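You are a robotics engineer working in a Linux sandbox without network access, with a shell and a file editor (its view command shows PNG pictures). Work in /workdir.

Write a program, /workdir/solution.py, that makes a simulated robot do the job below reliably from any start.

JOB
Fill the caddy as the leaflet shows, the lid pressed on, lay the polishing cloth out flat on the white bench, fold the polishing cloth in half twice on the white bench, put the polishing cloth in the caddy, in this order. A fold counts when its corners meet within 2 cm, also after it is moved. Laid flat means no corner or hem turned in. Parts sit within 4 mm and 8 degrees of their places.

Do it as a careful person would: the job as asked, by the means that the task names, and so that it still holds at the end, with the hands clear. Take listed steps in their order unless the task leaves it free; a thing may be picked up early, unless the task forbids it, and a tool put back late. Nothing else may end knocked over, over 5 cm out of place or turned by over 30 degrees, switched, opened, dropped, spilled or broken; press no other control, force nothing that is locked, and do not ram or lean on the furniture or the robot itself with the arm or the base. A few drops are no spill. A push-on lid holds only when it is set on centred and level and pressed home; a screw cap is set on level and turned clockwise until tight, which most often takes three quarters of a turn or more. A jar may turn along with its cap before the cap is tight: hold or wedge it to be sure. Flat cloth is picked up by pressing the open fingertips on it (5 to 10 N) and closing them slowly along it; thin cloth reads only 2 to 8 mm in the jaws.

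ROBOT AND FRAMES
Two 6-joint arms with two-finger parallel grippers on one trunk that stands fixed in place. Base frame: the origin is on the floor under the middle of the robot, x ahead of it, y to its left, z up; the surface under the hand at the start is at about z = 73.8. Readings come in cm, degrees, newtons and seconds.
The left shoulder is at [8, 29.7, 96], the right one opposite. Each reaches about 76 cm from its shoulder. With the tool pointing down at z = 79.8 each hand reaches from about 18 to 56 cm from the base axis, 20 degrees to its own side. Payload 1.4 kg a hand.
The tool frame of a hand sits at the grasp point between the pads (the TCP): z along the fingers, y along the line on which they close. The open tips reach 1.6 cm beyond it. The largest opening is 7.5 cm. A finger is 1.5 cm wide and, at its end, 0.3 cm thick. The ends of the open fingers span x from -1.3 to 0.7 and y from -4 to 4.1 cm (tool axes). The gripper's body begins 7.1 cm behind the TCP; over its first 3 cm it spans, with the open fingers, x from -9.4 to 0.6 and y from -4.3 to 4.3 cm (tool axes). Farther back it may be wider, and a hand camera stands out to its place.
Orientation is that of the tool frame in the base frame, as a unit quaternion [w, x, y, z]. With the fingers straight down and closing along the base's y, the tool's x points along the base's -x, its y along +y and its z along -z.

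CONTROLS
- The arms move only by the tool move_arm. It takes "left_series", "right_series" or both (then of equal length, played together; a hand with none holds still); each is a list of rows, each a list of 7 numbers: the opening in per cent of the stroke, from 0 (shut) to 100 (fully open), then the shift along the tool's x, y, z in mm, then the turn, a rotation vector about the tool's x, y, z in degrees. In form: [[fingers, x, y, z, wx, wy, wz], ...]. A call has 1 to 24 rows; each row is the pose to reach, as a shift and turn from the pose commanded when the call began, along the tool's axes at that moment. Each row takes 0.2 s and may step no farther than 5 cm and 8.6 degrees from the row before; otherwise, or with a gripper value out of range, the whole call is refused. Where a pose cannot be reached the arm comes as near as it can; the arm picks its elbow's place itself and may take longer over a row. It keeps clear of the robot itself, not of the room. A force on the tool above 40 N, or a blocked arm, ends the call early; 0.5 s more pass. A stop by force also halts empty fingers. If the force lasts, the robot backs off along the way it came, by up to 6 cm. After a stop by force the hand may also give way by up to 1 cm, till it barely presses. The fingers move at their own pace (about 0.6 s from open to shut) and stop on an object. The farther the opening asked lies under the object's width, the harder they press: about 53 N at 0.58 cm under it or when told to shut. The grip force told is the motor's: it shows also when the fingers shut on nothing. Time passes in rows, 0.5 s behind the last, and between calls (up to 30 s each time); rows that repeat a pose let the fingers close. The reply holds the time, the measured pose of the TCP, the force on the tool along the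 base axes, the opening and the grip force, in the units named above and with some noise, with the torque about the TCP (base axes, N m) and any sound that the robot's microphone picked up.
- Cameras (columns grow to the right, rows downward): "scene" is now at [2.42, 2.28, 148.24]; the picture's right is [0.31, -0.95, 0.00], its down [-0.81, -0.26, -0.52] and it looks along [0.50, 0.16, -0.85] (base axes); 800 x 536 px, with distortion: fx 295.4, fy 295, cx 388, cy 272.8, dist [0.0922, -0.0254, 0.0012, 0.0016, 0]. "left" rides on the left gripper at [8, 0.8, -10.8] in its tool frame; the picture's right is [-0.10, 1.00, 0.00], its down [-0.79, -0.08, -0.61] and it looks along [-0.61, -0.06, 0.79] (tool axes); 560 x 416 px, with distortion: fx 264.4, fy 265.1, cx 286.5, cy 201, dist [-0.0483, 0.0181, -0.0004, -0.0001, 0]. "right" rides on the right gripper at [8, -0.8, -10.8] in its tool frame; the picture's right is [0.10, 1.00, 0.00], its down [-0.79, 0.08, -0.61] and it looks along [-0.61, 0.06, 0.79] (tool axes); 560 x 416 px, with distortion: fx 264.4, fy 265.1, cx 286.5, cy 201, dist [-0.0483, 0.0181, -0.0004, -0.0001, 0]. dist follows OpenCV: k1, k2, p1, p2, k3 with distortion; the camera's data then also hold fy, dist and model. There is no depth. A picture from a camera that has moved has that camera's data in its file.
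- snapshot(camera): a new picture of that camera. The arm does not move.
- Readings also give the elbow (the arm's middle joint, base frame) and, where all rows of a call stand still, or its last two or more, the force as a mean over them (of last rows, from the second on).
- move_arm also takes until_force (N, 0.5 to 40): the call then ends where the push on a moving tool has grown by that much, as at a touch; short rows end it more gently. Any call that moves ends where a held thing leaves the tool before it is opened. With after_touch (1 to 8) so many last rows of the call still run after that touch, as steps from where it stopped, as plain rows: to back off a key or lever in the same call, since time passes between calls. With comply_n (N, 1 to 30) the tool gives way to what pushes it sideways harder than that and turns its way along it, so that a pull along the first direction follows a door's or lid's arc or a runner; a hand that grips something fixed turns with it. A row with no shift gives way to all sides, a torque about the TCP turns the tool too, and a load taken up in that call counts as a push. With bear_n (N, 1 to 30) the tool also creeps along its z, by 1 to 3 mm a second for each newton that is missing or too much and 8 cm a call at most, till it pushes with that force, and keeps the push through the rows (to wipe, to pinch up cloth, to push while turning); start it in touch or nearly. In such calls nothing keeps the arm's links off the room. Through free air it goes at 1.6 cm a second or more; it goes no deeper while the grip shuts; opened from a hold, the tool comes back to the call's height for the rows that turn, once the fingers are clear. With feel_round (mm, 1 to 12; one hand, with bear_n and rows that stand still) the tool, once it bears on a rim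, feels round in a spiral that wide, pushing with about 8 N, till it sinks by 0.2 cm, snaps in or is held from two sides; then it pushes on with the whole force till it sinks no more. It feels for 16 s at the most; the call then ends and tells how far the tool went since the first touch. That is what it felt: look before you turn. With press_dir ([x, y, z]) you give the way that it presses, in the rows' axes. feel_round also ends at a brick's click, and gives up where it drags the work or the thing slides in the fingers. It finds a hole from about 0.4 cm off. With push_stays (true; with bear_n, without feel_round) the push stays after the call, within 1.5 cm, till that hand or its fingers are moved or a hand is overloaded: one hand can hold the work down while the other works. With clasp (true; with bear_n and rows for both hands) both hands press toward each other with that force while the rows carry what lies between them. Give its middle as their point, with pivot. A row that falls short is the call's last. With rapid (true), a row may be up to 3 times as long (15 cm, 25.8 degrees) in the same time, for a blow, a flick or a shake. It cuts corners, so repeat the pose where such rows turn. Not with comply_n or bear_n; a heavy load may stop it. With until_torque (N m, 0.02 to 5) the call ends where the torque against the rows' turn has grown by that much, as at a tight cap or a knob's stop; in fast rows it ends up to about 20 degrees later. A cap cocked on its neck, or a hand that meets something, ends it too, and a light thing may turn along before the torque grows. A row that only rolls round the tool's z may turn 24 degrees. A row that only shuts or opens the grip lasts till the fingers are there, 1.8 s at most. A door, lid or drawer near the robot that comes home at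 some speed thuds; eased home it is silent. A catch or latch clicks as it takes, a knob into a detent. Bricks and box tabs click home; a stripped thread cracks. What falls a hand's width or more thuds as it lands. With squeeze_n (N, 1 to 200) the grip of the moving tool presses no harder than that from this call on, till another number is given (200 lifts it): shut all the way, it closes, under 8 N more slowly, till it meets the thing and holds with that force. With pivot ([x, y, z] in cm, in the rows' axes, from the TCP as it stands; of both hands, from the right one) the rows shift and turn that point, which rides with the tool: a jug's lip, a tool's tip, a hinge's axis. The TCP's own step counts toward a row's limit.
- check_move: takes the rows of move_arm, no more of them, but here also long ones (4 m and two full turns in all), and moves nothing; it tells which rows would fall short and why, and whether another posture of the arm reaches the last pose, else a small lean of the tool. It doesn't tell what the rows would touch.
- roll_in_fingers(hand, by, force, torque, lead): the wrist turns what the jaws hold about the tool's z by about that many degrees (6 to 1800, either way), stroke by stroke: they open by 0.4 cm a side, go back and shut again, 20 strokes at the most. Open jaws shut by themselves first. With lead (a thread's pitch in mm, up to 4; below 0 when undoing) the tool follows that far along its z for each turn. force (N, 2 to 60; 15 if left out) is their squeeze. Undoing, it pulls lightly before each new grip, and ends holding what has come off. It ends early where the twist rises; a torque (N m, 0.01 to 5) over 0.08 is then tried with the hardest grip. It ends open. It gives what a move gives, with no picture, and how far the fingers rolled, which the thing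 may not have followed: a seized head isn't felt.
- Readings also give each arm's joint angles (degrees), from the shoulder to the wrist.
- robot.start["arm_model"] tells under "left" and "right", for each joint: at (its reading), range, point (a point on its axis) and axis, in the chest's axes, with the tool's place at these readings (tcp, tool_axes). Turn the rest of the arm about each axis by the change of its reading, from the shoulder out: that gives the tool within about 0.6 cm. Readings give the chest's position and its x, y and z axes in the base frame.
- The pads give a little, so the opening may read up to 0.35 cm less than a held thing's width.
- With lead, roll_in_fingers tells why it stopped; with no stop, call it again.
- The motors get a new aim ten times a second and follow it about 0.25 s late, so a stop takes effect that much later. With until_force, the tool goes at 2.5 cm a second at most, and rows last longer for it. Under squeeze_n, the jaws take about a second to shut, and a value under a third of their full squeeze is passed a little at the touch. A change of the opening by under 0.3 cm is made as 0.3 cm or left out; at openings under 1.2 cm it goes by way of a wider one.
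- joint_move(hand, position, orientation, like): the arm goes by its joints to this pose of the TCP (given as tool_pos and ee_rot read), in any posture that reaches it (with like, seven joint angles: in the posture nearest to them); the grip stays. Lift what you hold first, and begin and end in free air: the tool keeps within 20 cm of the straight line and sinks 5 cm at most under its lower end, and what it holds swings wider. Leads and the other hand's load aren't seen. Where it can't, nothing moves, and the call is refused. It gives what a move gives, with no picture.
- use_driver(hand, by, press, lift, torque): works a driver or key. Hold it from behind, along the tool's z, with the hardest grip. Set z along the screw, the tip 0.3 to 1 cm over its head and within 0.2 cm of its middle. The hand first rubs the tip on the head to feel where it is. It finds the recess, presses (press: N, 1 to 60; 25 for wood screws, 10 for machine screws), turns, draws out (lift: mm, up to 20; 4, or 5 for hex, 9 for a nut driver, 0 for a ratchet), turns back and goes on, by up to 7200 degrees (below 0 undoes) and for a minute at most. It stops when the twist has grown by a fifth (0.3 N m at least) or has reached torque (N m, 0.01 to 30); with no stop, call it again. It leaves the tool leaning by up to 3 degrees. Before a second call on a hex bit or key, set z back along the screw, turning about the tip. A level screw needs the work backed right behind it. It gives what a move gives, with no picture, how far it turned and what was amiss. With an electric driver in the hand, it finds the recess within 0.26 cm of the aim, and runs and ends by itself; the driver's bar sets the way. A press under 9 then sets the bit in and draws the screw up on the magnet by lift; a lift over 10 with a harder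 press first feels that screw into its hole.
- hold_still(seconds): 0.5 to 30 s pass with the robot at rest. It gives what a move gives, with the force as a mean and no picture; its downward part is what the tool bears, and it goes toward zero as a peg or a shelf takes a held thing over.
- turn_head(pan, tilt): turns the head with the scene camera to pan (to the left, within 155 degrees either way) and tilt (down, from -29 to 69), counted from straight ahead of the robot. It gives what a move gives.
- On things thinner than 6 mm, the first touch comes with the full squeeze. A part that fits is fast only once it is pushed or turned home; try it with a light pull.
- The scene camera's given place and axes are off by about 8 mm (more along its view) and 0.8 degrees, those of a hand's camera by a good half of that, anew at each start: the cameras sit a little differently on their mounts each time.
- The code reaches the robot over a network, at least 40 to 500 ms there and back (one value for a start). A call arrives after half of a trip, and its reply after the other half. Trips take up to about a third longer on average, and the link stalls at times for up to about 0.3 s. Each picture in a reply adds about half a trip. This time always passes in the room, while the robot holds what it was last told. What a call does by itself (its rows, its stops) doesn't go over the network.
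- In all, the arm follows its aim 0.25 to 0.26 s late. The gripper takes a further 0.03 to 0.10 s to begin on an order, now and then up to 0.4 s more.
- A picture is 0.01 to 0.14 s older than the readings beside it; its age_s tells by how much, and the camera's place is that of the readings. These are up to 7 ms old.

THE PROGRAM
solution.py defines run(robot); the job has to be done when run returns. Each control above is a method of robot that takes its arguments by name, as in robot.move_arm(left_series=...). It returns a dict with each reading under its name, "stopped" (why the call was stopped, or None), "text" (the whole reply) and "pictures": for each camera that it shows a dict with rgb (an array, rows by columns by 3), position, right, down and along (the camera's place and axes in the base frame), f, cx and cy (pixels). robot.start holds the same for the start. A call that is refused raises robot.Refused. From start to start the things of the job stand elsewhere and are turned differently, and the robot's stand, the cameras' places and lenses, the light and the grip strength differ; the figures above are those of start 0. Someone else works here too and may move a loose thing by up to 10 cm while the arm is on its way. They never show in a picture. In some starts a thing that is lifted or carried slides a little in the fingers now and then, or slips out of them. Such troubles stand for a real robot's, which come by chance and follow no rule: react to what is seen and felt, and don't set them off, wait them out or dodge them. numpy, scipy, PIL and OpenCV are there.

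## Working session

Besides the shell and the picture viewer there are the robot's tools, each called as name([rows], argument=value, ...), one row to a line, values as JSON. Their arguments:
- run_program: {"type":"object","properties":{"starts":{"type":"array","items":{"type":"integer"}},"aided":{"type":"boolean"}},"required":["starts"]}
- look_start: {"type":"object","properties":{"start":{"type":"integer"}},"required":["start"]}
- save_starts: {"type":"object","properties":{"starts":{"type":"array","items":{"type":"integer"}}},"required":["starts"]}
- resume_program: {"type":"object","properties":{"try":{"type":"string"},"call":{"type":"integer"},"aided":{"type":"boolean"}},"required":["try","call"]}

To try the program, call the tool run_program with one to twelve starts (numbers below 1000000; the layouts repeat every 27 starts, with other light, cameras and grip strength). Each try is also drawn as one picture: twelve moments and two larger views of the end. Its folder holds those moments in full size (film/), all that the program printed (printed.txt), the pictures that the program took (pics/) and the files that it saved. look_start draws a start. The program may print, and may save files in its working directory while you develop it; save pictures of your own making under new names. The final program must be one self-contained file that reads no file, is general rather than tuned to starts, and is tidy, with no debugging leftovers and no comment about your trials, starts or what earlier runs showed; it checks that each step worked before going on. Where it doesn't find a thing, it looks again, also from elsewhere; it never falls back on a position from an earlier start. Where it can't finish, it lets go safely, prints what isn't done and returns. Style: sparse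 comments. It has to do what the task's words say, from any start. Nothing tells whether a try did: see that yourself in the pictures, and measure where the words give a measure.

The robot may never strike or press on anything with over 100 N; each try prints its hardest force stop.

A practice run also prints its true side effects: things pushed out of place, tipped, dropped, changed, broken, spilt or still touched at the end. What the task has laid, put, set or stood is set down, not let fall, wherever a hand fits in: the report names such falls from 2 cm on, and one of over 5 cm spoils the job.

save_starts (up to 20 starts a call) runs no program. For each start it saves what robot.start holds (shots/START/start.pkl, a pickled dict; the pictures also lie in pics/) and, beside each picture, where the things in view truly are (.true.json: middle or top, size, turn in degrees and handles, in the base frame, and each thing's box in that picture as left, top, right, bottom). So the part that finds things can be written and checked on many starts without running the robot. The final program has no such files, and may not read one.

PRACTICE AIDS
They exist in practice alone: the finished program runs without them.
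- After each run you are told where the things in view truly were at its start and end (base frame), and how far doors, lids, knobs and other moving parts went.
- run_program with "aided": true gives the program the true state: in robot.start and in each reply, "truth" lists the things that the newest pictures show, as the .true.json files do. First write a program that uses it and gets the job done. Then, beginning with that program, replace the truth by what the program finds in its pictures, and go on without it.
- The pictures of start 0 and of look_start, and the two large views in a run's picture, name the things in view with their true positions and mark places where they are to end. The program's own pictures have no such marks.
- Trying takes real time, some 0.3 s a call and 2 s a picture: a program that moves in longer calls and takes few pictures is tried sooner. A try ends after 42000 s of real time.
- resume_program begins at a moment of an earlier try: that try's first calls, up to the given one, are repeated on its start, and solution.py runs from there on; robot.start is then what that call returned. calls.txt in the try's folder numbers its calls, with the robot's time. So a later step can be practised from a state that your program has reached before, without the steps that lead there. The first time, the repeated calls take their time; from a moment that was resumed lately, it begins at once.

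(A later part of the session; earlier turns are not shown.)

```bash
cd /workdir/dev; cat cloth.py
```

```text
# ---------------------------------------------------------------- laying out and folding

TURNED_IN = 1.4
MEET = 1.8
PATIENCE = 4200
HANG = {1: 46.0, 2: 37.0}
Pinch = namedtuple("Pinch", "aside short low bank bite force half lift thick")
TIP = Pinch(aside=1.0, short=1.5, low=1.4, bank=0, bite=2.9, force=5, half=1.1, lift=0.6, thick=9)
HEM = Pinch(aside=3.3, short=1.0, low=1.9, bank=BANK, bite=3.0, force=6.5, half=1.4, lift=0.5, thick=0.55)
SINGLE = Sweep(start=11.8, end=2.8, aside=2.8, bite=1.8, bank=36, short=1.35, low=2.1, thickness=0.1, dislike=(0.8, 0, 2.5))
RAISED = SINGLE._replace(start=9.5, dislike=(0.3, 0, 0.7))
DOUBLE = Sweep(start=11.5, end=3.2, aside=3.2, bite=2.1, bank=42, short=2.0, low=2.3, thickness=0.245, dislike=(0.3, 0, 1.8), width=FOLDED)
STACK = DOUBLE._replace(end=2.5, aside=0.0, bite=2.5, bank=45, short=4.7, low=3.0, thickness=0.395, dislike=(3, 0, 1.8), pointed=True)
SKEW = 1.5
ARC = ((16, 8), (10.5, 7.7), (5.5, 5), (1.8, 1.7), (0, 0))
SWING = ((90, 1.6), (75, 1.8), (60, 1.8), (45, 1.8), (30, 1.7), (15, 1.2), (0, 0))
RAISE = ((-0.5, 0, 45), (1, 6, 25), (5, 15, 0), (5, 26, 0))
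TRAIL = ((18, 26, 0), (18.7, 16, 0), (11.5, 12, 10), (4, 5.5, 30), (0, 0, 45))


class Misfold(Trouble):
    """The cloth has to be laid out and folded anew."""


def first_fold(grip, corner, mate, tow, skew=0.0):
    """Up and back, which tows the far hem into reach, and then over onto that hem.

    A slight skew leaves the lower layer the length that it needs to go round the second crease."""
    lift = [grip.holding(corner, *step) for step in ((1.2, 5, 22), (10.4 - tow, 14, 15))]
    mate = mate.swung(skew, mate.at(CLOTH_SIDE / 2, CLOTH_SIDE / 2))
    return lift + [grip.holding(mate, back, rise, 3) for back, rise in ARC]


def second_fold(grip, corner, mate):
    """The loose corners go low round the middle of the loose hems, so that the first crease is never bent on edge."""
    far = grip.aside > FOLDED / 2
    mate = mate.shifted(mate.along * (-0.4 if far else 0.3) + mate.inward * 0.4)
    pivot, way_round = mate.at(FOLDED * far, FOLDED), mate.spin * (-1 if far else 1)
    lifted = grip.holding(corner, 0.3, 0.6, grip.bank)
    swing = [grip.holding(mate.swung(way_round * angle, pivot), 0.3 * rise, rise, 40) for angle, rise in SWING]
    return [lifted, moved((lifted + swing[0]) / 2, UP * 2.5)] + swing


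def stowing(grip, corner, place):
    """The folded cloth is hung up by its four corners and trailed into the tray."""
    return [grip.holding(corner, *step) for step in RAISE] + [grip.holding(place, *step) for step in TRAIL]


class Folder(Pincher):
    def __init__(self, robot):
        super().__init__(robot)
        self.released, self.sides, self.fumbled, self.stale, self.onward = [], [], [], 0, UP
        self.site, self.things, self.untidy, self.dice = None, np.zeros(0), np.inf, np.random.default_rng(0)

    # Seeing

    def overview(self):
        view = self.look()
        for name in ("caddy", "stand"):
            if name not in self.world.on or self.observe(view, name, 0.6) < 0.35:
                self.track(view, name)
        return view

    def see_cloth(self, height=0.1):
        """The cloth's outline at this height over the bench, from the head."""
        if self.state["clock"] > 1.3 * PATIENCE:
            raise Trouble("the cloth wasn't folded in a fair time")
        zone = self.bench @ pose(p=[-12, 0, height])
        self.park(watch=plane_grid(zone @ pose(p=[0, 16, 0]), (22, 30), 4).reshape(-1, 3))
        pan, tilt = self.state["head pan, tilt"]
        for turn in (0, 15, -15):
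            if turn:
                self.read(self.robot.turn_head(pan=pan + turn, tilt=tilt))
            view = self.overview()
            outline = Outline(view, zone, (27, 49), view.clear)
            if outline.area > 30:
                self.heap = heap_points(view, self.bench, True)
                dbg("cloth", self, outline, self.sides)
                return outline
        raise Trouble("the cloth wasn't found")

    def close_look(self, hand, point):
        view = self.look(hand)
        for name in ("caddy", "stand"):
            if name in self.world.on and self.in_sight(view, name) > 0.7:
                self.observe(view, name, 0.65)
        outline = Outline(view, pose(self.bench[:3, :3], self.grounded(point) + UP * 0.15), (20, 20), ~self.cover(view, "bench"))
        dbg("close", self, view, outline)
        return outline

    def grounded(self, point):
        return np.r_[point[:2], self.world.level]

    def past_tray(self, points):
        """How far points lie outside the caddy's tray."""
        return np.abs(apply(inv(self.world.place("caddy")), points) - TRAY_MIDDLE)[..., :2].max(-1) - TRAY_HALF

    def crowding(self, points):
        """How badly cloth at these points would lie."""
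        inside = apply(inv(self.bench), points)[:, 0].min() + BENCH_HALF[0]
        return (max(0, 4.5 - self.distance(points + UP, ["cloth"]).min()) / 1.5) ** 2 + max(0, 2.5 - inside) ** 2

    def find_site(self):
        """Where to lay the cloth so that it can be folded, even if it comes to lie a little off; x is the way from the robot."""
        def rough(T):
            total = self.crowding(apply(T, square)) + (heading(T[:3, 0]) / 70) ** 2
            for hand in HANDS:
                corners = apply(T, np.array([[-1, SIDE[hand], 0], [1, SIDE[hand], 0]]) * 13.5)
                far = norm((corners - arm_root(hand)) * LEVEL)
                wall = BENCH_HALF[1] - apply(inv(self.bench), corners)[:, 1]
                total += (np.maximum([(far - 50) / 9, (far - 66) / 1.5, (28 - far) / 4, (16 - wall) / 5], 0) ** 2).sum()
            return total

        def misses(T):
            near = zip(HANDS, square_hems(T, CLOTH_SIDE)[3])
            return sum(min([12] + [cost for cost, *_ in self.grips_on(SINGLE._replace(hand=hand), corner, lambda grip: [grip.holding(corner, 1, 9, 20)])])
                       for hand, corner in near)

        square = plane_grid(pose(), [CLOTH_SIDE / 2] * 2, CLOTH_SIDE / 10).reshape(-1, 3)
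        spots = plane_grid(pose(p=[-11, 19, 0]), (8, 12), 2).reshape(-1, 3)
        sites = [self.bench @ pose(rot_z(turn), spot) for spot in spots for turn in range(-30, 111, 10)]
        best = (np.inf,)
        for cost, site in sorted(zip(map(rough, sites), sites), key=by_score)[:200]:
            for share, shift, turn in ((0.5, 0, 0), (0.3, -2.5, -6), (0.3, -2.5, 6), (0.2, 3, 0)):
                cost += share * misses(site @ pose(rot_z(turn), [shift, -turn / 3, 0])) if cost < best[0] else 0
            cost += min(self.plan_first(square_hems(site, CLOTH_SIDE))[0] / 2, 25) if cost + 1 < best[0] else 1
            best = min(best, (cost, site), key=by_score)
        dbg("site", self, *best)
        return best[1]

    # Laying out

    def take(self, stances, find, inward, grip):
        """Pinches the cloth where a close look shows it to be. Gives the stances used."""
        hands, used, deeper = list(stances), {}, 0.0
        for hand in hands:
            self.hover(hand, stances[hand], grip.bite + MARGIN)
        for _ in range(3):
            for hand in hands:
                used[hand] = find(hand, self.close_look(hand, stances[hand][:3]))
                if used[hand] is None:
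                    raise Slip("the cloth wasn't where it had been seen")
            self.pinch({hand: moved(used[hand], inward * deeper) for hand in hands}, inward, grip)
            if not all(map(self.has_cloth, hands)):
                grip = grip._replace(force=grip.force + 2, half=0.7 * grip.half, lift=0.5 * grip.lift)
                deeper += 0.6
            hands = [hand for hand in hands if not self.has_cloth(hand) or self.gap(hand) > grip.thick]
            for hand in hands:
                self.carry({hand: [moved(used[hand], UP * 0.8)]}, 1.0)
                self.jaws(hand, grip.bite + MARGIN)
                self.carry({hand: [drawn_back(used[hand])]})
            for hand in HANDS:
                self.sync(hand)
            if not hands:
                return used
        raise Slip("the cloth wasn't gripped")

    def take_tip(self, hand, stance, tip):
        def find(_, outline):
            point = outline.tip(tip.point, tip.inward)
            if point is not None:
                return moved(stance, (point - tip.point) * LEVEL)
            return stance if outline.share(stance[:3] + BALL) > 0.3 or self.past_tray(tip.point) < 2 else None

        stance = banked(stance, 4 * left_of(toward(stance[3])) @ tip.inward)
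        self.take({hand: stance}, find, tip.inward, TIP)

    def take_hem(self, ways, corners):
        def find(hand, outline):
            found = outline.corner(corners[hand])
            dbg("corner", self, outline, corners[hand], found)
            return found and gone_along(ways[hand][0], corners[hand], found)

        self.take({hand: way[0] for hand, way in ways.items()}, find, corners["left"].inward, HEM)

    def tip_stances(self, tips):
        """For pinching tips of the cloth. Two hands close across the line between them."""
        between, stances = np.mean([tip.point for tip in tips.values()], 0), {}
        for hand, tip in tips.items():
            along = unit(between - tip.point) if len(tips) == 2 else tip.inward
            bite = tip.inward * 0.8 + along * 0.9 if tip.square > 0.3 and len(tips) == 2 else tip.inward * 1.7
            point = self.grounded(tip.point + bite)
            stances[hand] = stance_at(point + UP * CADDY_FLOOR * (self.past_tray(point) < 0), heading(along))
        return stances

    def lift_ways(self, starts, middle):
        """Ways from these stances up to over the site, and down again there."""
        between = np.mean([start[:3] for start in starts.values()], 0)
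        turn = wrap(heading(self.site[:3, 1]) - heading(starts["left"][:3] - between)) if len(starts) == 2 else 0.0
        stages = ((between, 0, 0), (0.5 * (between + middle), 20, 0.3),
                  (self.site[:3, 3], HANG[len(starts)], 1), (self.site[:3, 3], 1, 1))
        return {hand: [stance_at(self.grounded(at) + UP * height + rot_z(share * turn) @ (start[:3] - between), start[3] + share * turn)
                       for at, height, share in stages] for hand, start in starts.items()}

    def hem_ways(self, outline, corners):
        """For lifting the cloth by a hem, clear of any corner that is turned in."""
        starts = {}
        for hand, corner in corners.items():
            point = corner.at(max(HEM.aside, 1.4 * outline.lack(corner) + 2.2), (HEM.bite - MARGIN) / 2)
            starts[hand] = stance_at(self.grounded(point), heading(corner.along), bank=4 * corner.spin)
        return self.choose(self.lift_ways(starts, outline.points.mean(0)), 24, flip=0.5)

    def best_hold(self, outline, luck):
        """What to lift the cloth by: best of all a straight, smooth hem, else tips."""
        tips = [tip for tip in outline.vertices() if apply(inv(self.bench), tip.point + tip.inward * 1.9)[0] > 0.5 - BENCH_HALF[0]]
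        worth, middle = {}, outline.points.mean(0)
        for tip in tips:
            before = [square for point, square in self.released if norm((point - tip.point) * LEVEL) < 7]
            tip.square = max([tip.square] + [0.6 * square for square in before])
            worth[tip] = min(tip.square, 0.6) - (0.3 + 0.4 * self.stale) * bool(before) + luck()
        holds = [(worth[tip] - 0.6, {hand: tip}) for tip in tips for hand in HANDS]
        for a, b in itertools.permutations(tips, 2):
            span, bulge = norm(a.point - b.point) / CLOTH_SIDE, outline.bulge(a, b)
            hem = min(span, 1) * (0.5 + min(max(a.square, b.square), 0.6)) / (1 + (bulge / 1.5) ** 2)
            if span > 0.4:
                holds.append((worth[a] + worth[b] + (hem if span < 1.07 else -1.0), {"left": a, "right": b}))
        hems = outline.hems() if outline.area > 0.7 * CLOTH_SIDE ** 2 and self.stale % 3 < 2 else []
        for a, b in hems:
            lacks = outline.lack(a), outline.lack(b)
            if 0.92 < norm(a.point - b.point) / CLOTH_SIDE < 1.07 and outline.stray(a, b) < 1.0 and max(lacks) < 3.6:
                value = 4.2 - outline.ruffle(a, b) / min(outline.ruffle(*ends) for ends in hems) - 0.12 * sum(lacks) + luck()
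                holds += [(value, dict(zip(HANDS, ends))) for ends in ((a, b), (b, a))]
        best = (-np.inf, None, None)
        for value, hold in sorted(holds, key=lambda entry: -entry[0]):
            if value > best[0]:
                if isinstance(hold.get("left"), Corner):
                    cost, ways = self.hem_ways(outline, hold)
                else:
                    cost, ways = self.choose(self.lift_ways(self.tip_stances(hold), middle), 80, flip=0.5)
                dbg("hold", self, value, cost, hold)
                if value - 0.25 * cost > best[0]:
                    best = (value - 0.25 * cost, hold, ways)
        if best[1] is None:
            raise Trouble("no hand reaches the cloth")
        return best[1:]

    def span(self):
        return norm(self.stance["left"][:3] - self.stance["right"][:3])

    def stretch(self):
        """Moves the hands apart till the cloth holds them back."""
        def spans():
            return self.span(), norm(self.tips("left") - self.tips("right"))

        def widen(by):
            self.carry({hand: [moved(self.stance[hand], self.site[:3, 1] * SIDE[hand] * by / 2)] for hand in HANDS})

        asked, got = spans()
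        while asked - got < 1.7 and got < 41 and all(map(self.has_cloth, HANDS)):
            widen(1.6)
            asked, got = spans()
        dbg("stretch", self, asked, got)
        widen(got + 0.7 - asked)

    def plan_trail(self, turns, runs, half, grip, ending):
        """The best way to lower the hanging cloth while drawing it along, so that it trails out flat.

        Gives the ways, which go on as the ending says, and the corner that will lie behind each hand."""
        hands = [hand for hand in HANDS if self.has_cloth(hand)]
        across, trials = self.site[:3, 1], []
        drop = HANG[len(hands)] - 10
        for turn, aside, run, drag in itertools.product(turns, (0, 3, -3, 6, -6), runs, (12, 8, 4)):
            way = rot_z(turn) @ self.site[:3, 0]
            middle = self.site[:3, 3] + way * run + across * aside
            strip = plane_grid(pose(rot_z(heading(way)), middle), half, 1)
            cost = self.crowding(strip.reshape(-1, 3)) + max(0, 2 - self.distance(strip[0] - way * drag + UP, ["cloth"]).min())
            cost += (aside / 4) ** 2 + (3 * run / np.ptp(runs)) ** 2 - 2 * abs(way @ across) - drag / 2
            trials.append((cost, way, middle - way * half[0], drag))
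        best = (np.inf,)
        for cost, way, hem, drag in sorted(trials, key=by_score):
            if cost + 3 < best[0]:
                ways, corners = {}, {}
                for hand in hands:
                    out = across * SIDE[hand] * (len(hands) - 1)
                    corners[hand] = Corner(hem + out * half[1], -out, way)
< truncated lines 278-481 >
...           if abs(corner.along @ side) < 0.7:
                continue
            grip = DOUBLE._replace(hand=hand, aside=FOLDED - 3.6 if corner.along @ side > 0 else DOUBLE.aside)
            for cost, grip, balls in self.grips_on(grip, corner, lambda grip: second_fold(grip, corner, mate)):
                cost += 12 * (corner.inward @ onward < -0.5)
                if cost + 0.3 < best[0]:
                    extra, pin = self.plan_pin(OTHER[hand], corner.at(FOLDED / 2, 17), corner, balls)
                    best = min(best, (cost + extra, grip, corner, mate, pin), key=by_score)
        return best

    def tray_corners(self, spin):
        caddy = self.world.place("caddy")
        middle = pose(caddy[:3, :3], self.grounded(apply(caddy, TRAY_MIDDLE)))
        return [corner for corner in sum(square_hems(middle, FOLDED), ()) if corner.spin == spin]

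    def plan_stow(self, loose):
        """Gives (cost, grip, corner, which of the tray's corners it goes to, the other hand's stance)."""
        best = (np.inf,)
        for corner, hand in itertools.product((loose, loose.turned()), HANDS):
            for cost, grip, balls in self.grips_on(STACK._replace(hand=hand), corner):
                if cost + 0.3 < best[0]:
                    extra, pin = self.plan_pin(OTHER[hand], corner.at(FOLDED / 2, 12), corner, balls)
                    for index, place in enumerate(self.tray_corners(corner.spin) if cost + extra < best[0] else []):
                        strain = self.strain(hand, stowing(grip, corner, place), 0)[0]
                        best = min(best, (cost + extra + strain, grip, corner, index, pin), key=by_score)
        return best

    def plan_shove(self, loose):
        """How to push and turn the folded cloth so that it can be stowed. Gives (cost, ways, turn)."""
        start, trials = self.grounded(loose.at(FOLDED / 2, FOLDED / 2)), []
        root = min(map(arm_root, HANDS), key=lambda root: norm(root - self.world.place("caddy")[:3, 3]))
        rim = np.array([toward(angle) for angle in range(0, 360, 20)]) * 0.65 * FOLDED
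        for spot, hand, extra in itertools.product(plane_grid(pose(p=start), (12, 12), 4).reshape(-1, 3), HANDS, (0, 25, -25, 50, -50)):
            turn = wrap(heading(spot - root) + extra - heading(loose.diagonal))
            ahead = heading((start + spot) / 2 - arm_root(hand))
            for tilt in (0, 15, 30):
                way = np.linspace(stance_at(start, ahead - turn / 2, tilt), stance_at(spot, ahead + turn / 2, tilt), 5)
                if not any(self.reach(hand, stance)[1] for stance in way[[0, -1]]):
                    cost = self.crowding(spot + rim) + norm(spot - start) / 15 + abs(turn) / 90 + (abs(extra) + tilt) / 50
                    trials.append((cost + max(0, norm((spot - root) * LEVEL) - 54) / 3, hand, way, turn))
                    break
        best = (np.inf,)
        for count, (cost, hand, way, turn) in enumerate(sorted(trials, key=by_score)[:80]):
            if cost + count / 5 < best[0] and self.strain(hand, way, 1)[0] < 3:
                stows = [self.plan_stow(loose.swung(turn + error, start).shifted(way[-1, :3] - start))[0] for error in (-8, 8)]
                best = min(best, (cost + min(stows) + min(np.ptp(np.minimum(stows, 99)), 6) / 2, {hand: way}, turn), key=by_score)
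        return best

    # Folding and stowing

    def find_corner(self, grip, corner):
        outline = self.close_look(grip.hand, corner.point)
        found = outline.corner(corner, grip.width)
        dbg("corner", self, outline, corner, found)
        return found

    def take_layers(self, grip, corner):
        """Sweeps a hem till all its layers are in the jaws. Gives the corner as it was seen."""
        hand = grip.hand
        for bank, press, least in ((15, 3.5, 0.8), (10, 4.5, 0.5), (22, 3, 0), (18, 2, 0)):
            found = self.find_corner(grip, corner)
            if not found or norm(found.point - corner.point) > 6.5:
                raise Slip("the cloth wasn't where it had been seen")
            corner = found
            self.sweep(grip, corner, bank, press / (2 if grip.pointed else 1), least)
            if self.has_cloth(hand) and grip.thickness < self.gap(hand) < grip.thickness + 0.4:
                return corner
            self.carry({hand: [moved(self.stance[hand], UP)]})
            self.let_go([hand], -corner.inward)
            self.sync(hand)
            self.carry({hand: [drawn_back(grip.watching(corner))]})
        self.fumbled = [hand]
        raise Blocked("the cloth's hem wasn't gripped")

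    def take_pinned(self, grip, corner, pin):
        other = OTHER[grip.hand]
        self.make_way({grip.hand: [grip.watching(corner)]})
        self.hover(grip.hand, grip.watching(corner), WIDE)
        self.hover(other, pin, WIDE)
        self.touch(other, pin, 4)
        try:
            return self.take_layers(grip, corner)
        finally:
            self.carry({other: [moved(pin, UP * 6 + corner.inward * 3)]})

    def take_both(self, holds, pin):
        """The first hand takes its corner and lifts it, which raises the hem for the second."""
        first, second = map(list, holds)
        first[1] = self.take_pinned(*first[:2], pin)
        self.lead({first[0].hand: [first[0].holding(first[1], 0, 1, first[0].bank), first[0].holding(first[1], 1.2, 5, 22)]})
        for hand in HANDS:
            self.sync(hand)
        self.carry({second[0].hand: [drawn_back(second[0].watching(second[1]))]}, free=True)
        second[1] = self.take_layers(*second[:2])
        return first, second

    def lead(self, ways, step=1.2):
        self.carry({hand: [self.eased(hand, stance) for stance in way] for hand, way in ways.items()}, step, free=True)
        if not all(map(self.has_cloth, ways)):
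            raise Slip("the cloth has slipped")

    def close_fold(self, hands, mate):
        self.lead({hand: [self.stance[hand]] for hand in hands})
        dbg("tell", self, "down", hands[0], mate)
        self.let_go(hands, -mate.inward, 6.5 - max(0, self.stance[hands[0]][5] * mate.spin) / 20)
        dbg("tell", self, "off", hands[0], mate)
        self.sides.append(-mate.inward)

    def fold_once(self, outline):
        cost, *plan = self.plan_first(outline.hems())
        dbg("fold", self, cost, plan)
        if np.isinf(cost):
            raise Blocked("the cloth lies badly for folding")
        holds, pin, tow, self.onward = plan
        skew = SKEW * np.sign(left_of(holds[0][1].inward) @ self.onward)
        holds = self.take_both(holds, pin)
        span = self.span()
        for stage in (slice(1), slice(1, 4), slice(4, 5), slice(5, 6), slice(6, 7)):
            if stage.stop > 4:
                holds = [(grip, corner, self.find_corner(grip, mate) or mate) for grip, corner, mate in holds]
            ways = {hold[0].hand: np.array(first_fold(*hold, tow, skew)[stage]) for hold in holds}
            between = ways["left"][:, :3] - ways["right"][:, :3]
            for hand, way in ways.items():
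                way[:, :3] += SIDE[hand] * (unit(between) * span - between) / 2
            self.lead(ways)
            for hand in HANDS:
                self.sync(hand)
        self.close_fold(list(ways), holds[0][2])

    def corners_apart(self, loose):
        """How far the folded cloth's four corners lie apart, by a look along each of their hems."""
        widths = []
        for corner, order in ((loose, 1), (loose.turned(), -1)):
            eyes = [(cost + height / 6, corner.at(run, -0.5, height))
                    for (run, cost), height in itertools.product(((-11, 0), (-6, 0.7), (8, 3), (16, 3.5)), (17, 21))]
            hand = self.vantage(HANDS, eyes, corner.at(1, 1))
            if hand:
                view = self.look(hand)
                view.clear &= ~self.cover(view, "caddy")
                seen = stagger(view, corner)
                dbg("apart", self, corner, seen)
                widths += [seen[::order]] if seen else []
        return norm(np.max(widths + [(0.5, 0.5)], 0)) + 0.2 * (len(widths) < 2)

    def lay_over(self, grip, corner, mate):
        """Swings the held hem onto its mate, while the other hand watches how their loose corners meet."""
        hand, other, way = grip.hand, OTHER[grip.hand], second_fold(grip, corner, mate)
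        loose = Corner(mate.at(FOLDED, 0), -mate.along, mate.inward) if grip.aside > FOLDED / 2 else mate
        self.lead({hand: way[:1]})
        self.sync(hand)
        dbg("tell", self, "lift", hand, corner)
        eyes = [(far / 12 + abs(aside) / 5 + height / 8 - 4, loose.at(aside, -far, height))
                for far, height, aside in itertools.product((28, 34, 40), (12, 15, 18, 21), (0, 3, -3, 6, -6))]
        passing = [self.reach(hand, stance)[0] for stance in way + [withdrawn(way[-1], -mate.inward)]]
        watched = self.vantage([other], eyes, loose.at(2, 1, 1), 3.5, passing)
        if not watched:
            self.make_way({hand: way})
        self.lead({hand: way[1:]}, 1.0)
        shift = np.zeros(2)
        for _ in range(2):
            view = watched and self.look(other)
            miss = view and shortfall(view, loose, self.tips(hand), ~self.cover(view, "bench"))
            dbg("side", self, watched, hand, loose, miss)
            if miss is None:
                miss = np.array([0.5 * (not shift.any()), -shift[1]])
            shift = shift * [1, 0] - miss
            self.lead({hand: [moved(way[-1], shift @ [loose.along, loose.inward])]}, 0.5)
            if abs(miss[0]) < 0.7:
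                break

    def fold_again(self, outline):
        cost, *plan = self.plan_second(outline.hems(), self.sides[0], self.onward)
        dbg("fold", self, cost, plan)
        if cost > 9 and self.slide_strip(outline, cost):
            return
        if cost > 30:
            raise Blocked("the cloth lies badly for folding")
        grip, corner, mate, pin = plan
        self.make_way({grip.hand: [grip.watching(mate)]})
        self.hover(grip.hand, grip.watching(mate), WIDE)
        mate = self.find_corner(grip, mate)
        if not mate:
            raise Slip("the cloth wasn't where it had been seen")
        self.lay_over(grip, self.take_pinned(grip, corner, pin), mate)
        self.close_fold([grip.hand], mate)

    def stow(self, outline, leeway):
        """Takes the folded cloth a step toward the tray while its corners meet. Gives whether it lies well there."""
        loose = max(outline.hem(self.sides[0]), key=lambda corner: corner.point @ self.sides[1])
        self.sides[:] = -loose.inward, -loose.along
        if self.past_tray(outline.points).min() < 0:
            raise Misfold("the cloth has fallen onto the caddy")
        cost, *plan = self.plan_stow(loose)
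        dbg("fold", self, cost, plan)
        if cost > 5:
            better, *shove = self.plan_shove(loose)
            dbg("lay", self, better, shove and shove[0])
            if better + 1 < cost:
                ways, turn = shove
                self.shove(ways)
                self.sides[:] = [rot_z(turn) @ side for side in self.sides]
                return False
        if np.isinf(cost):
            raise Blocked("the folded cloth can't be brought to the caddy")
        if self.corners_apart(loose) > MEET + leeway + 0.2:
            raise Misfold("the cloth's corners don't meet")
        grip, corner, index, pin = plan
        corner = self.take_pinned(grip, corner, pin)
        for stage in (slice(1), slice(1, len(RAISE))):
            way = stowing(grip, corner, self.tray_corners(corner.spin)[index])
            self.lead({grip.hand: way[stage]})
            self.sync(grip.hand)
            dbg("tell", self, "lift", grip.hand, corner)
            self.make_way({grip.hand: way})
        self.overview()
        place = self.tray_corners(corner.spin)[index]
        ways = {grip.hand: stowing(grip, corner, place)[len(RAISE):]}
        self.settle(ways)
        self.lead(ways, 1.0)
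        dbg("tell", self, "down", grip.hand, place)
        self.let_go([grip.hand], -place.diagonal)
        dbg("tell", self, "off", grip.hand, place)
        outline = self.see_cloth(CADDY_FLOOR + 0.7)
        loose = min((corner for corner, _ in outline.hems()), key=lambda corner: norm(corner.point - place.point))
        self.untidy = self.corners_apart(loose.shifted(-0.7 * UP)) if self.past_tray(outline.points).max() < 1.3 else np.inf
        if self.untidy > MEET + leeway:
            raise Misfold("the cloth doesn't lie neatly in the caddy")
        return True

    def put_down(self):
        """After a mishap: lowers what the hands hold of the cloth onto the bench."""
        hands = [hand for hand in HANDS if self.has_cloth(hand)]
        if hands:
            self.carry({hand: [np.r_[self.grounded(self.stance[hand]) + UP * 1.5, self.stance[hand][3:]]] for hand in hands})
            self.let_go(hands, np.zeros(3))

    def lay_flat(self, outline, anew):
        """Lifts and lays the cloth till it lies flat with no corner or hem turned in. Gives its outline."""
        things = np.array([self.world.place(name)[:2, 3] for name in self.world.riders(None)])
        if things.shape != self.things.shape or np.abs(things - self.things).max() > 1:
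            self.site, self.things = self.find_site(), things
        area = 0.0
        for lays in range(30):
            try:
                if outline.flaw([]) < 1 + 0.03 * lays and (lays or not anew):
                    outline = self.tidy(outline)
                    if outline.flaw([]) < 1.2 + 0.03 * lays and all(outline.lack(corner) < TURNED_IN for corner, _ in outline.hems()):
                        return outline
                self.stale, area = (self.stale + 1) * (abs(outline.area - area) < 40), outline.area
                self.spread(outline, lambda: self.dice.normal(0, 0.03 + 0.06 * self.stale))
            except Slip as slip:
                dbg("slip", self, slip)
                self.put_down()
            outline = self.see_cloth()
        raise Trouble("the cloth doesn't lie flat")

    def pack_cloth(self):
        """Takes the cloth on, step by step, from whatever state it is seen in."""
        sides, stuck = self.sides, 0
        while True:
            outline, astray, spent = self.see_cloth(), stuck > 3, self.state["clock"] / PATIENCE
            while sides and (astray or outline.flaw(sides) > 2.4):
                sides.pop()
            try:
                if not sides:
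                    self.fold_once(self.lay_flat(outline, astray))
                elif len(sides) == 1:
                    self.fold_again(outline)
                elif self.stow(outline, 0.4 * spent ** 2 if spent < 1 else np.inf):
                    return
                stuck = 0
            except Misfold as misfold:
                dbg("slip", self, misfold)
                sides.clear()
            except Slip as slip:
                dbg("slip", self, slip)
                stuck = stuck % 4 + 1 + isinstance(slip, Blocked)
                self.put_down()
```

```bash
cd /workdir/dev; cat hands.py
```

```text
# ---------------------------------------------------------------- pinching and carrying cloth

PINCH_TILTS = (0, 12, -12, 24, 35, -24, 46, -35)
LEAST_GAP = 0.07
MARGIN = 1.1
BANK = 50
WIDE = 7.0
FARTHEST = 80
BENCH_FRICTION = 1.1


def lowest_tip(R):
    """From the TCP to where the shut fingers would touch the bench."""
    tips = FINGER_OUTLINE[2:5] * [1, 0, 1] @ R.T
    weight = np.exp((tips[:, 2].min() - tips[:, 2]) / 0.25)
    return np.r_[(weight @ tips / weight.sum())[:2], tips[:, 2].min()]


def stance_at(point, azimuth, tilt=0.0, bank=0.0):
    return np.r_[point, azimuth, tilt, bank]


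def moved(stance, shift):
    return np.r_[stance[:3] + shift, stance[3:]]


def banked(stance, bank):
    return np.r_[stance[:5], bank]


def gone_along(stance, corner, found):
    """The stance, gone along with a corner to where that was found."""
    offset = stance[:3] - corner.point
    point = found.at(offset @ corner.along, offset @ corner.inward)
    return np.r_[point[:2], stance[2], stance[3] + wrap(heading(found.inward) - heading(corner.inward)), stance[4:]]


def drawn_back(stance):
    """From where the hand's camera has the spot in view."""
    return moved(stance, (UP - toward(stance[3]) * np.tan(np.radians(max(stance[4], 0)))) * 5.5)


def withdrawn(stance, outward):
    return moved(stance, outward * 3.8 + UP * 2.0) * [1, 1, 1, 1, 1, 0.7]


def drag_at(corner):
    """The force with which a fingertip sweeps toward a corner, for each newton that it presses."""
    return BENCH_FRICTION * unit(0.27 * corner.inward - corner.along) - UP


class Sweep(namedtuple("Sweep", "start end aside bite bank short low thickness dislike width pointed hand tilt", defaults=[None, False, None, 0])):
    """A grip that leaves no kink: the lower finger slides along a hem, toward a corner, and gradually under it."""

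    def stance(self, corner, along, inward, height, bank):
        point = corner.at(along, inward, height)
        ahead = heading(point - arm_root(self.hand))
        return stance_at(point, ahead + wrap(heading(corner.along) - ahead), self.tilt, bank * corner.spin)

    def opened(self, corner, along, inward, height, bank, gap=WIDE):
        """With the tip of the lower finger at this place."""
        slope = np.radians(bank)
        return self.stance(corner, along, inward + np.cos(slope) * gap / 2, height + np.sin(slope) * (gap / 2 + 0.3), bank)

    def watching(self, corner):
        return self.stance(corner, *((4, -1) if self.width else (-1, 0)), 0, 0)

    def closing(self, corner, gap):
        rise = 1 - 0.7 * gap / WIDE
        return self.opened(corner.pointed() if self.pointed else corner, self.aside,
                           self.bite * np.sqrt(1 + self.pointed) + 0.3 * rise, rise, self.bank, gap)

    def course(self, corner, bank=15, shares=(0, 0.12, 0.42, 0.75, 1)):
        way = [self.opened(corner, self.start + share * (self.end - self.start), np.interp(share, (0.05, 1), (-0.5, self.bite)),
                           np.interp(share, (0.75, 1), (0, 0.2)), np.interp(share, (0.45, 0.95), (bank, self.bank))) for share in shares]
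        return way + [self.closing(corner, WIDE)]

    def holding(self, corner, back, rise, bank):
        """With the held hem over a corner's hem, or some way inward of it and higher."""
        return self.stance(corner.pointed() if self.pointed else corner, self.aside, self.short + back, self.low + rise, bank)


class Pincher(Packer):
    """Works with stances: the fingertips' place, then the tool's azimuth, tilt and bank."""

    def __init__(self, robot):
        super().__init__(robot)
        self.stance, self.wary = {}, 0.0

    def clash(self, between):
        return 0.4 * max(0, 4 + self.wary - between) ** 2 if between > 1.5 else np.inf

    def reach(self, hand, stance):
        """Joint readings for a stance, and how far the fingers have to lean outward to get there."""
        ahead = heading(stance[:3] - arm_root(hand))
        axes = rot_z(np.clip(stance[3] - ahead, -118, 118)) @ rot_x(stance[5]) @ tool_axes(0, stance[4])

        def leaning(lean):
            R = rot_z(ahead) @ rot_y(-lean) @ axes
            T = pose(R, stance[:3] - lowest_tip(R))
            q = self.solve(hand, T, False)
            slack = np.minimum(q - JOINT_MIN, JOINT_MAX - q)[1:5].min()
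            return q, 0.0 if slack > 2.5 else 0.01 + norm((self.world.tool(hand, q) - T)[:3, 3])

        misses = {}
        for lean in range(0, 100, 8):
            q, misses[lean] = leaning(lean)
            if not misses[lean]:
                for less in (4, 2, 1) if lean else ():
                    nearer, miss = leaning(lean - less)
                    q, lean = (q, lean) if miss else (nearer, lean - less)
                return q, lean
        lean = min(misses, key=misses.get)
        return leaning(lean)[0], lean if misses[lean] < 0.1 else np.inf

    def tips(self, hand):
        tool = self.tool(hand)
        return tool[:3, 3] + lowest_tip(tool[:3, :3])

    def eased(self, hand, stance):
        """The stance, banked away from the robot so that it needs less of a lean."""
        away, best = np.sign(left_of(toward(stance[3])) @ (stance[:3] - arm_root(hand))), (np.inf, stance)
        for change in range(0, 64, 4):
            if change < best[0]:
                trial = banked(stance, stance[5] + away * change)
                best = min(best, (change + 2.5 * self.reach(hand, trial)[1], trial), key=by_score)
        return best[1]

    def strain(self, hand, way, exact):
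        """How awkward it is for an arm to pass through these stances, the first ones with no lean. Also gives its balls."""
        qs, cost, inward = [], 0.0, np.sign(way[-1][5]) * left_of(toward(way[-1][3]))
        for stance in [*way, withdrawn(way[-1], -inward)]:
            q, lean = self.reach(hand, stance)
            low = stance[2] < self.world.level + 3.5
            twisted = max(abs(stance[3] - heading(stance[:3] - arm_root(hand))), abs(q[5]) + 2, 100) - 100
            if np.isinf(lean) or (low and twisted > 23) or (len(qs) < exact and lean > 3):
                return np.inf, None
            qs.append(q)
            cost += (lean / (35 if low else 200)) ** 2 + (twisted / (25 if low else 60)) ** 2
        if way[-1][5]:
            fingers = fk(hand, qs[-2])[:3, 2]
            cost += (max(0, abs(way[-1][5]) - np.degrees(np.arctan2(fingers @ inward, -fingers[2]))) / 12) ** 1.5
        room = self.room(hand, qs, 1.5 if way[-1][5] else 4.0, skip=[OTHER[hand], "cloth"]).min()
        if exact > 1:
            room = min(room, *self.room(hand, qs[:exact], WIDE, skip=[OTHER[hand], "cloth"]))
            cost += self.reach(hand, way[-1])[1] / 5
        if exact:
            hovering = self.reach(hand, drawn_back(way[0]))[0]
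            cost += 3 * max(0, -self.room(hand, [hovering], 4.0, skip=[OTHER[hand], "cloth"])[0])
        return (cost + 6 * max(0, 1 + self.wary / 2 - room), [arm_balls(hand, q) for q in qs]) if room > 0.2 else (np.inf, None)

    def choose(self, ways, leeway, pinching=True, flip=0.0, passing=()):
        """Turns each hand within the leeway, and tilts it, so that its way can be gone. Gives (cost, ways)."""
        found = {}
        for hand, way in ways.items():
            way, found[hand] = np.array(way), []
            if norm((way[:, :3] - arm_root(hand)) * LEVEL).max() > FARTHEST:
                return np.inf, None
            roll = way[0, 3] - heading(way[0, :3] - arm_root(hand))
            trials = [(2 * (off / leeway) ** 2 + ((tilt - way[0, 4]) / 45) ** 2 + flip * turn / 180 + (BANK - bank) / 9, off, turn, tilt, bank)
                      for off in np.linspace(-leeway, leeway, 9 if leeway > 30 else 5) for turn in (0, 180)[:1 + pinching]
                      for tilt in PINCH_TILTS for bank in (BANK, 40, 30, 15)[:4 if way[-1, 5] else 1]]
            for cost, off, turn, tilt, bank in sorted(trials):
                azimuths = way[:, 3] + (wrap(roll + off + turn) - roll if pinching else off)
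                banks = np.r_[way[0, 5], np.clip(way[1:, 5], -bank, bank)] * (-1 if turn else 1)
                trial = np.c_[way[:, :3], azimuths, [tilt] * len(way), banks]
                strain, balls = self.strain(hand, trial, pinching)
                strain += max([self.clash(apart(balls[0], other)) for other in passing if balls], default=0)
                if strain < np.inf:
                    found[hand].append((cost + strain, {hand: trial}, balls))
                if len(found[hand]) >= (4 if passing else 16 * len(ways)):
                    break
            if not found[hand]:
                return np.inf, None
        if len(ways) == 1:
            return min(found[hand], key=by_score)[:2]
        best = (np.inf, None)
        for a, b in sorted(itertools.product(*found.values()), key=lambda pair: pair[0][0] + pair[1][0]):
            if a[0] + b[0] < best[0]:
                best = min(best, (a[0] + b[0] + self.clash(min(map(apart, a[2], b[2]))), {**a[1], **b[1]}), key=by_score)
        return best

    def carry(self, ways, step=2.0, free=False):
        """Takes the hands together through their stances."""
        rows = {hand: [] for hand in ways}
        for goals in zip(*ways.values()):
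            changes = np.array([goal - self.stance[hand] for hand, goal in zip(ways, goals)])
            count = int(max(norm(changes[:, :3]).max() / step, np.abs(changes[:, 3:]).max() / 6)) + 1
            for hand, goal in zip(ways, goals):
                between = np.linspace(self.stance[hand], goal, count + 1)[1:]
                rows[hand] += [(self.reach(hand, stance)[0], self.grip[hand]) for stance in between]
                self.stance[hand] = goal
        for hand, series in rows.items() if free else []:
            before, (last, grip) = series[-2][0] if len(series) > 1 else self.q[hand], series.pop()
            series += [(before + share * (last - before), grip) for share in (0.45, 0.8, 1)]
        for _ in range(3):
            why = self.follow(rows, free)
            if not why or "left the tool" not in why:
                break
            done = np.argmin(sum(norm(np.array([q for q, _ in rows[hand]]) - self.q[hand]) for hand in ways))
            rows = {hand: series[done:] for hand, series in rows.items()}
        for hand in ways if why else []:
            self.stance[hand] = np.r_[self.tips(hand), self.stance[hand][3:]]
        return why

    def hover(self, hand, stance, opening):
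        self.stance[hand] = drawn_back(stance)
        if self.travel(hand, self.reach(hand, self.stance[hand])[0], opening):
            self.wary = min(self.wary + 1.5, 4.5)
            raise Slip(f"the {hand} hand didn't get to the cloth")

    def touch(self, hand, stance, force):
        """Sets the fingertips down and presses on."""
        self.carry({hand: [moved(stance, UP * 3), moved(stance, UP * 1.4)]}, 1.2, free=True)
        dbg("touch", self, hand, self.tips(hand) - self.stance[hand][:3])
        if norm((self.tips(hand) - stance[:3]) * LEVEL) > 0.2:
            self.carry({hand: [moved(stance, UP * 1.1)]}, free=True)
        self.carry({hand: [stance]}, 0.5)
        for _ in range(3):
            q = self.reach(hand, stance)[0]
            self.play({hand: [(self.pushing(hand, q, -UP * force), self.grip[hand])] * 2})
            sunk = stance[2] - self.tips(hand)[2]
            if sunk < 0.2:
                break
            stance = moved(stance, -UP * sunk)
        dbg("touch", self, hand, self.tips(hand) - self.stance[hand][:3])

    def bear(self, rows, force, **options):
        """Presses on through each hand's rows of (stance, opening)."""
        return self.play({hand: [(self.pushing(hand, self.reach(hand, stance)[0], -UP * force), gap) for stance, gap in series]
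                          for hand, series in rows.items()}, **options)

    def pinch(self, stances, inward, grip):
        """The outer finger pushes the cloth's edge up against the inner one; then the jaws shut in the air."""
        def closing(stance, gap):
            return moved(stance, inward * (opening - gap) / 2)

        opening = grip.bite + MARGIN
        for hand, stance in stances.items():
            self.touch(hand, stance, grip.force)
        for gap in np.linspace(opening, grip.half, 5)[1:]:
            for _ in range(3):
                if not self.bear({hand: [(closing(stance, gap), gap)] * 2 for hand, stance in stances.items()}, grip.force, squeeze_n=8):
                    break
        dbg("half", self, stances)
        stances = {hand: closing(stance, grip.half) for hand, stance in stances.items()}
        self.stance.update(stances)
        self.carry({hand: [moved(stance, (UP + inward * 0.75) * grip.lift)] for hand, stance in stances.items()}, 1.0)
        self.play({hand: [(self.order[hand], 0.0)] * 2 for hand in stances})
        self.carry({hand: [moved(stance, UP * 2 + inward * 1.5)] for hand, stance in stances.items()}, 1.0)
        dbg("pinch", self, stances)

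    def climbed(self, hand):
        """How much of the lower finger's end the cloth hides."""
        view, tool, run = self.look(hand), self.tool(hand), np.arange(0, 3.5, 0.1)
        pad = np.c_[0.6 + 0 * run, -np.sign(tool[2, 1]) * (WIDE / 2 + 0.05 + 0.08 * run), 1.55 - run]
        return 0.1 * np.sum(sample(yellowness(view), view.project(apply(tool, pad))) > 0.3)

    def wedging(self, grip, corner):
        """Near 1, the drag bends the arm down as much as the bench bends it up, and the fingertip jams."""
        q = self.reach(grip.hand, grip.course(corner)[3])[0]
        rise = jacobian(grip.hand, q)[2]
        return 1 + (rise @ self.give(grip.hand, q, drag_at(corner))) / (rise @ self.give(grip.hand, q, UP))

    def sweep(self, grip, corner, bank, press, least):
        hand, start = grip.hand, grip.course(corner, bank)[0]
        self.grip[hand] = WIDE
        self.touch(hand, start, 4)
        corner = corner.shifted(UP * (self.tips(hand)[2] - start[2]))
        shares = np.linspace(0, 1, 22)
        *stroke, end = grip.course(corner, bank, shares)
        push = np.outer(np.interp(shares, (0.75, 1), (press, 0)), drag_at(corner))
        for part in np.array_split(np.arange(len(stroke)), 4 if self.wedging(grip, corner) > 0.5 else 1):
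            if self.follow({hand: [(self.reach(hand, stroke[k])[0], WIDE) for k in part]}, False, {hand: push[part]}):
                return
            push += UP * 1.8 * max(0, (self.tips(hand) - stroke[part[-1]][:3]) @ corner.along - 0.8)
            dbg("lag", self, float((self.tips(hand) - stroke[part[-1]][:3]) @ corner.along), self.state[hand + "_wrist_force"][2])
        self.stance[hand] = stroke[-1]
        self.carry({hand: [end]}, 0.5)
        climbed = self.climbed(hand)
        dbg("tell", self, "under", hand, corner)
        if climbed >= least:
            self.follow({hand: [(self.reach(hand, grip.closing(corner, gap))[0], gap) for gap in np.linspace(WIDE, 1, 13)]}, False)
            self.stance[hand] = grip.closing(corner, 0)
            self.follow({hand: [(self.reach(hand, self.stance[hand])[0], 0.0)] * 3}, False, squeeze_n=8)
            self.jaws(hand, 0.0)
        dbg("sweep", self, hand, bank, self.gap(hand), float(climbed))

    def has_cloth(self, hand):
        return self.grip[hand] == 0 and self.gap(hand) > LEAST_GAP

    def let_go(self, hands, outward, opening=4.0):
        """Opens the jaws and draws them off the cloth's edge."""
        self.play({hand: [(self.order[hand], opening)] * 2 for hand in hands})
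        ends = {hand: withdrawn(self.stance[hand], outward) for hand in hands}
        self.carry({hand: [end, np.r_[moved(end, UP * 5 - outward * 2)[:5], 0]] for hand, end in ends.items()}, 1.0)

    def vantage(self, hands, eyes, point, half=0.0, passing=()):
        """Takes a hand's camera to the best of these (cost, place), to see a point and so far to its sides. Gives that hand, if any."""
        best = (10, None, None)
        for hand, (cost, eye), turn, dip in itertools.product(hands, eyes, (0, 25, -25, 50, -50), (13, 21)):
            ray = unit(point - eye)
            ahead, aside, up = rot_z(-heading(ray) - turn) @ ray
            R = tool_axes(heading(ray) + turn, np.degrees(np.arctan2(ahead, -up)) - dip)
            q = self.solve(hand, pose(R, eye - R @ self.world.mount(hand)[:3, 3])) if abs(aside) < 0.45 and cost < best[0] else None
            room = 0 if q is None else self.room(hand, [q], STROKE, skip=[OTHER[hand], "cloth"])[0]
            if room > 1.5:
                rays = np.linspace(point + np.outer([-1, 0, 1], half * left_of(ray)), eye, 30)
                cost += (1 + half / 2) * max(0, 1.5 - self.distance(rays + UP * (not half), ["cloth"]).min()) + max(0, 3 - room)
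                cost += abs(turn) / 100 + (q[5] / 120) ** 2 + np.abs(q - self.q[hand]).max() / 200
                cost += max([self.clash(apart(arm_balls(hand, q), arm_balls(OTHER[hand], other))) for other in passing], default=0)
                best = min(best, (cost, hand, q), key=by_score)
        _, hand, q = best
        dbg("watch", self, best[0])
        if hand:
            self.park([] if passing else [OTHER[hand]], passing=[q])
            with contextlib.suppress(Blocked):
                return None if self.travel(hand, q, STROKE) else hand

    def make_way(self, ways):
        for hand, way in ways.items() if len(ways) == 1 else []:
            self.park([OTHER[hand]], passing=[self.reach(hand, stance)[0] for stance in way])
```

```bash
cd /workdir/dev; grep -n "TILTS\|(1.2, 0.5)" parts.py; sed -n '/def insert/,/^    def [a-z_]*(self.*):$/p' parts.py | head -70; cat t100.py
```

```text
9:TILTS = (-44, -38, -24, -12, 0, 12, 24, 34, 42, 49, 57, 65)
10:LYING_TILTS = (-140, -120, -100, -80, -60, -40, 40, 60, 80, 100, 120, 140)
226:        tilts = TILTS if T[2, 2] > 0.9 else (-62, -54, -46, 54, 60, 66)
228:        leaves = self.holds(name, self.seat(name), TILTS, False)
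236:                        score = first[0] - 2 + max(self.transfer(name, self.holds(name, relay, TILTS, True), leaves)[0], -40)
239:            takes = self.holds(name, T, LYING_TILTS, True)
243:                score, *move = self.transfer(name, takes, self.holds(name, relay, LYING_TILTS, False))
387:            for push, enough in ((0.15, 0.2), (0.6, 0.3), (1.2, 0.5)) if self.enter(hand, name, turn) else ():
    def insert(self, hand, name, turn):
        for _ in range(6):
            self.bring(hand, name, turn, POCKET_DEPTH + 0.35)
            for push, enough in ((0.15, 0.2), (0.6, 0.3), (1.2, 0.5)) if self.enter(hand, name, turn) else ():
                if self.lower(hand, name, shifted(self.seat(name, turn), -UP * push)) - push < enough:
                    return self.release(hand, name, self.seat(name, turn), "caddy")
            rise = self.seat(name)[2, 3] + POCKET_DEPTH + 1 - self.world.place(name)[2, 3]
            self.glide(hand, shifted(self.tool(hand), UP * rise))
        raise Slip(f"the {name} didn't go into its pocket")

    def press(self, hand, forces):
from lib import *
from t55 import state
np.set_printoptions(precision=1,suppress=True,linewidth=220)
r=state(run_dir(136,234)+'/state_flask.pkl')
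T=r.world.place('cork');print(T[:3,3],heading(T[:3,0]),{n:r.world.place(n)[:3,3] for n in r.world.on},SHAPES['cork'].half)
for hand in HANDS:
  for az in range(0,360,90):
    for tilt in (42,49,57,65,72,80):
        g=Grasp('cork',az,tilt);tool=T@g.T;qs=[r.solve(hand,shifted(tool,UP*z)) for z in (-.5,4)]
        if qs[0] is not None: print(hand,az,tilt,qs,r.rooms(hand,[r.solve(hand,tool,False)],g.opening,skip=['cork',OTHER[hand]]))
```

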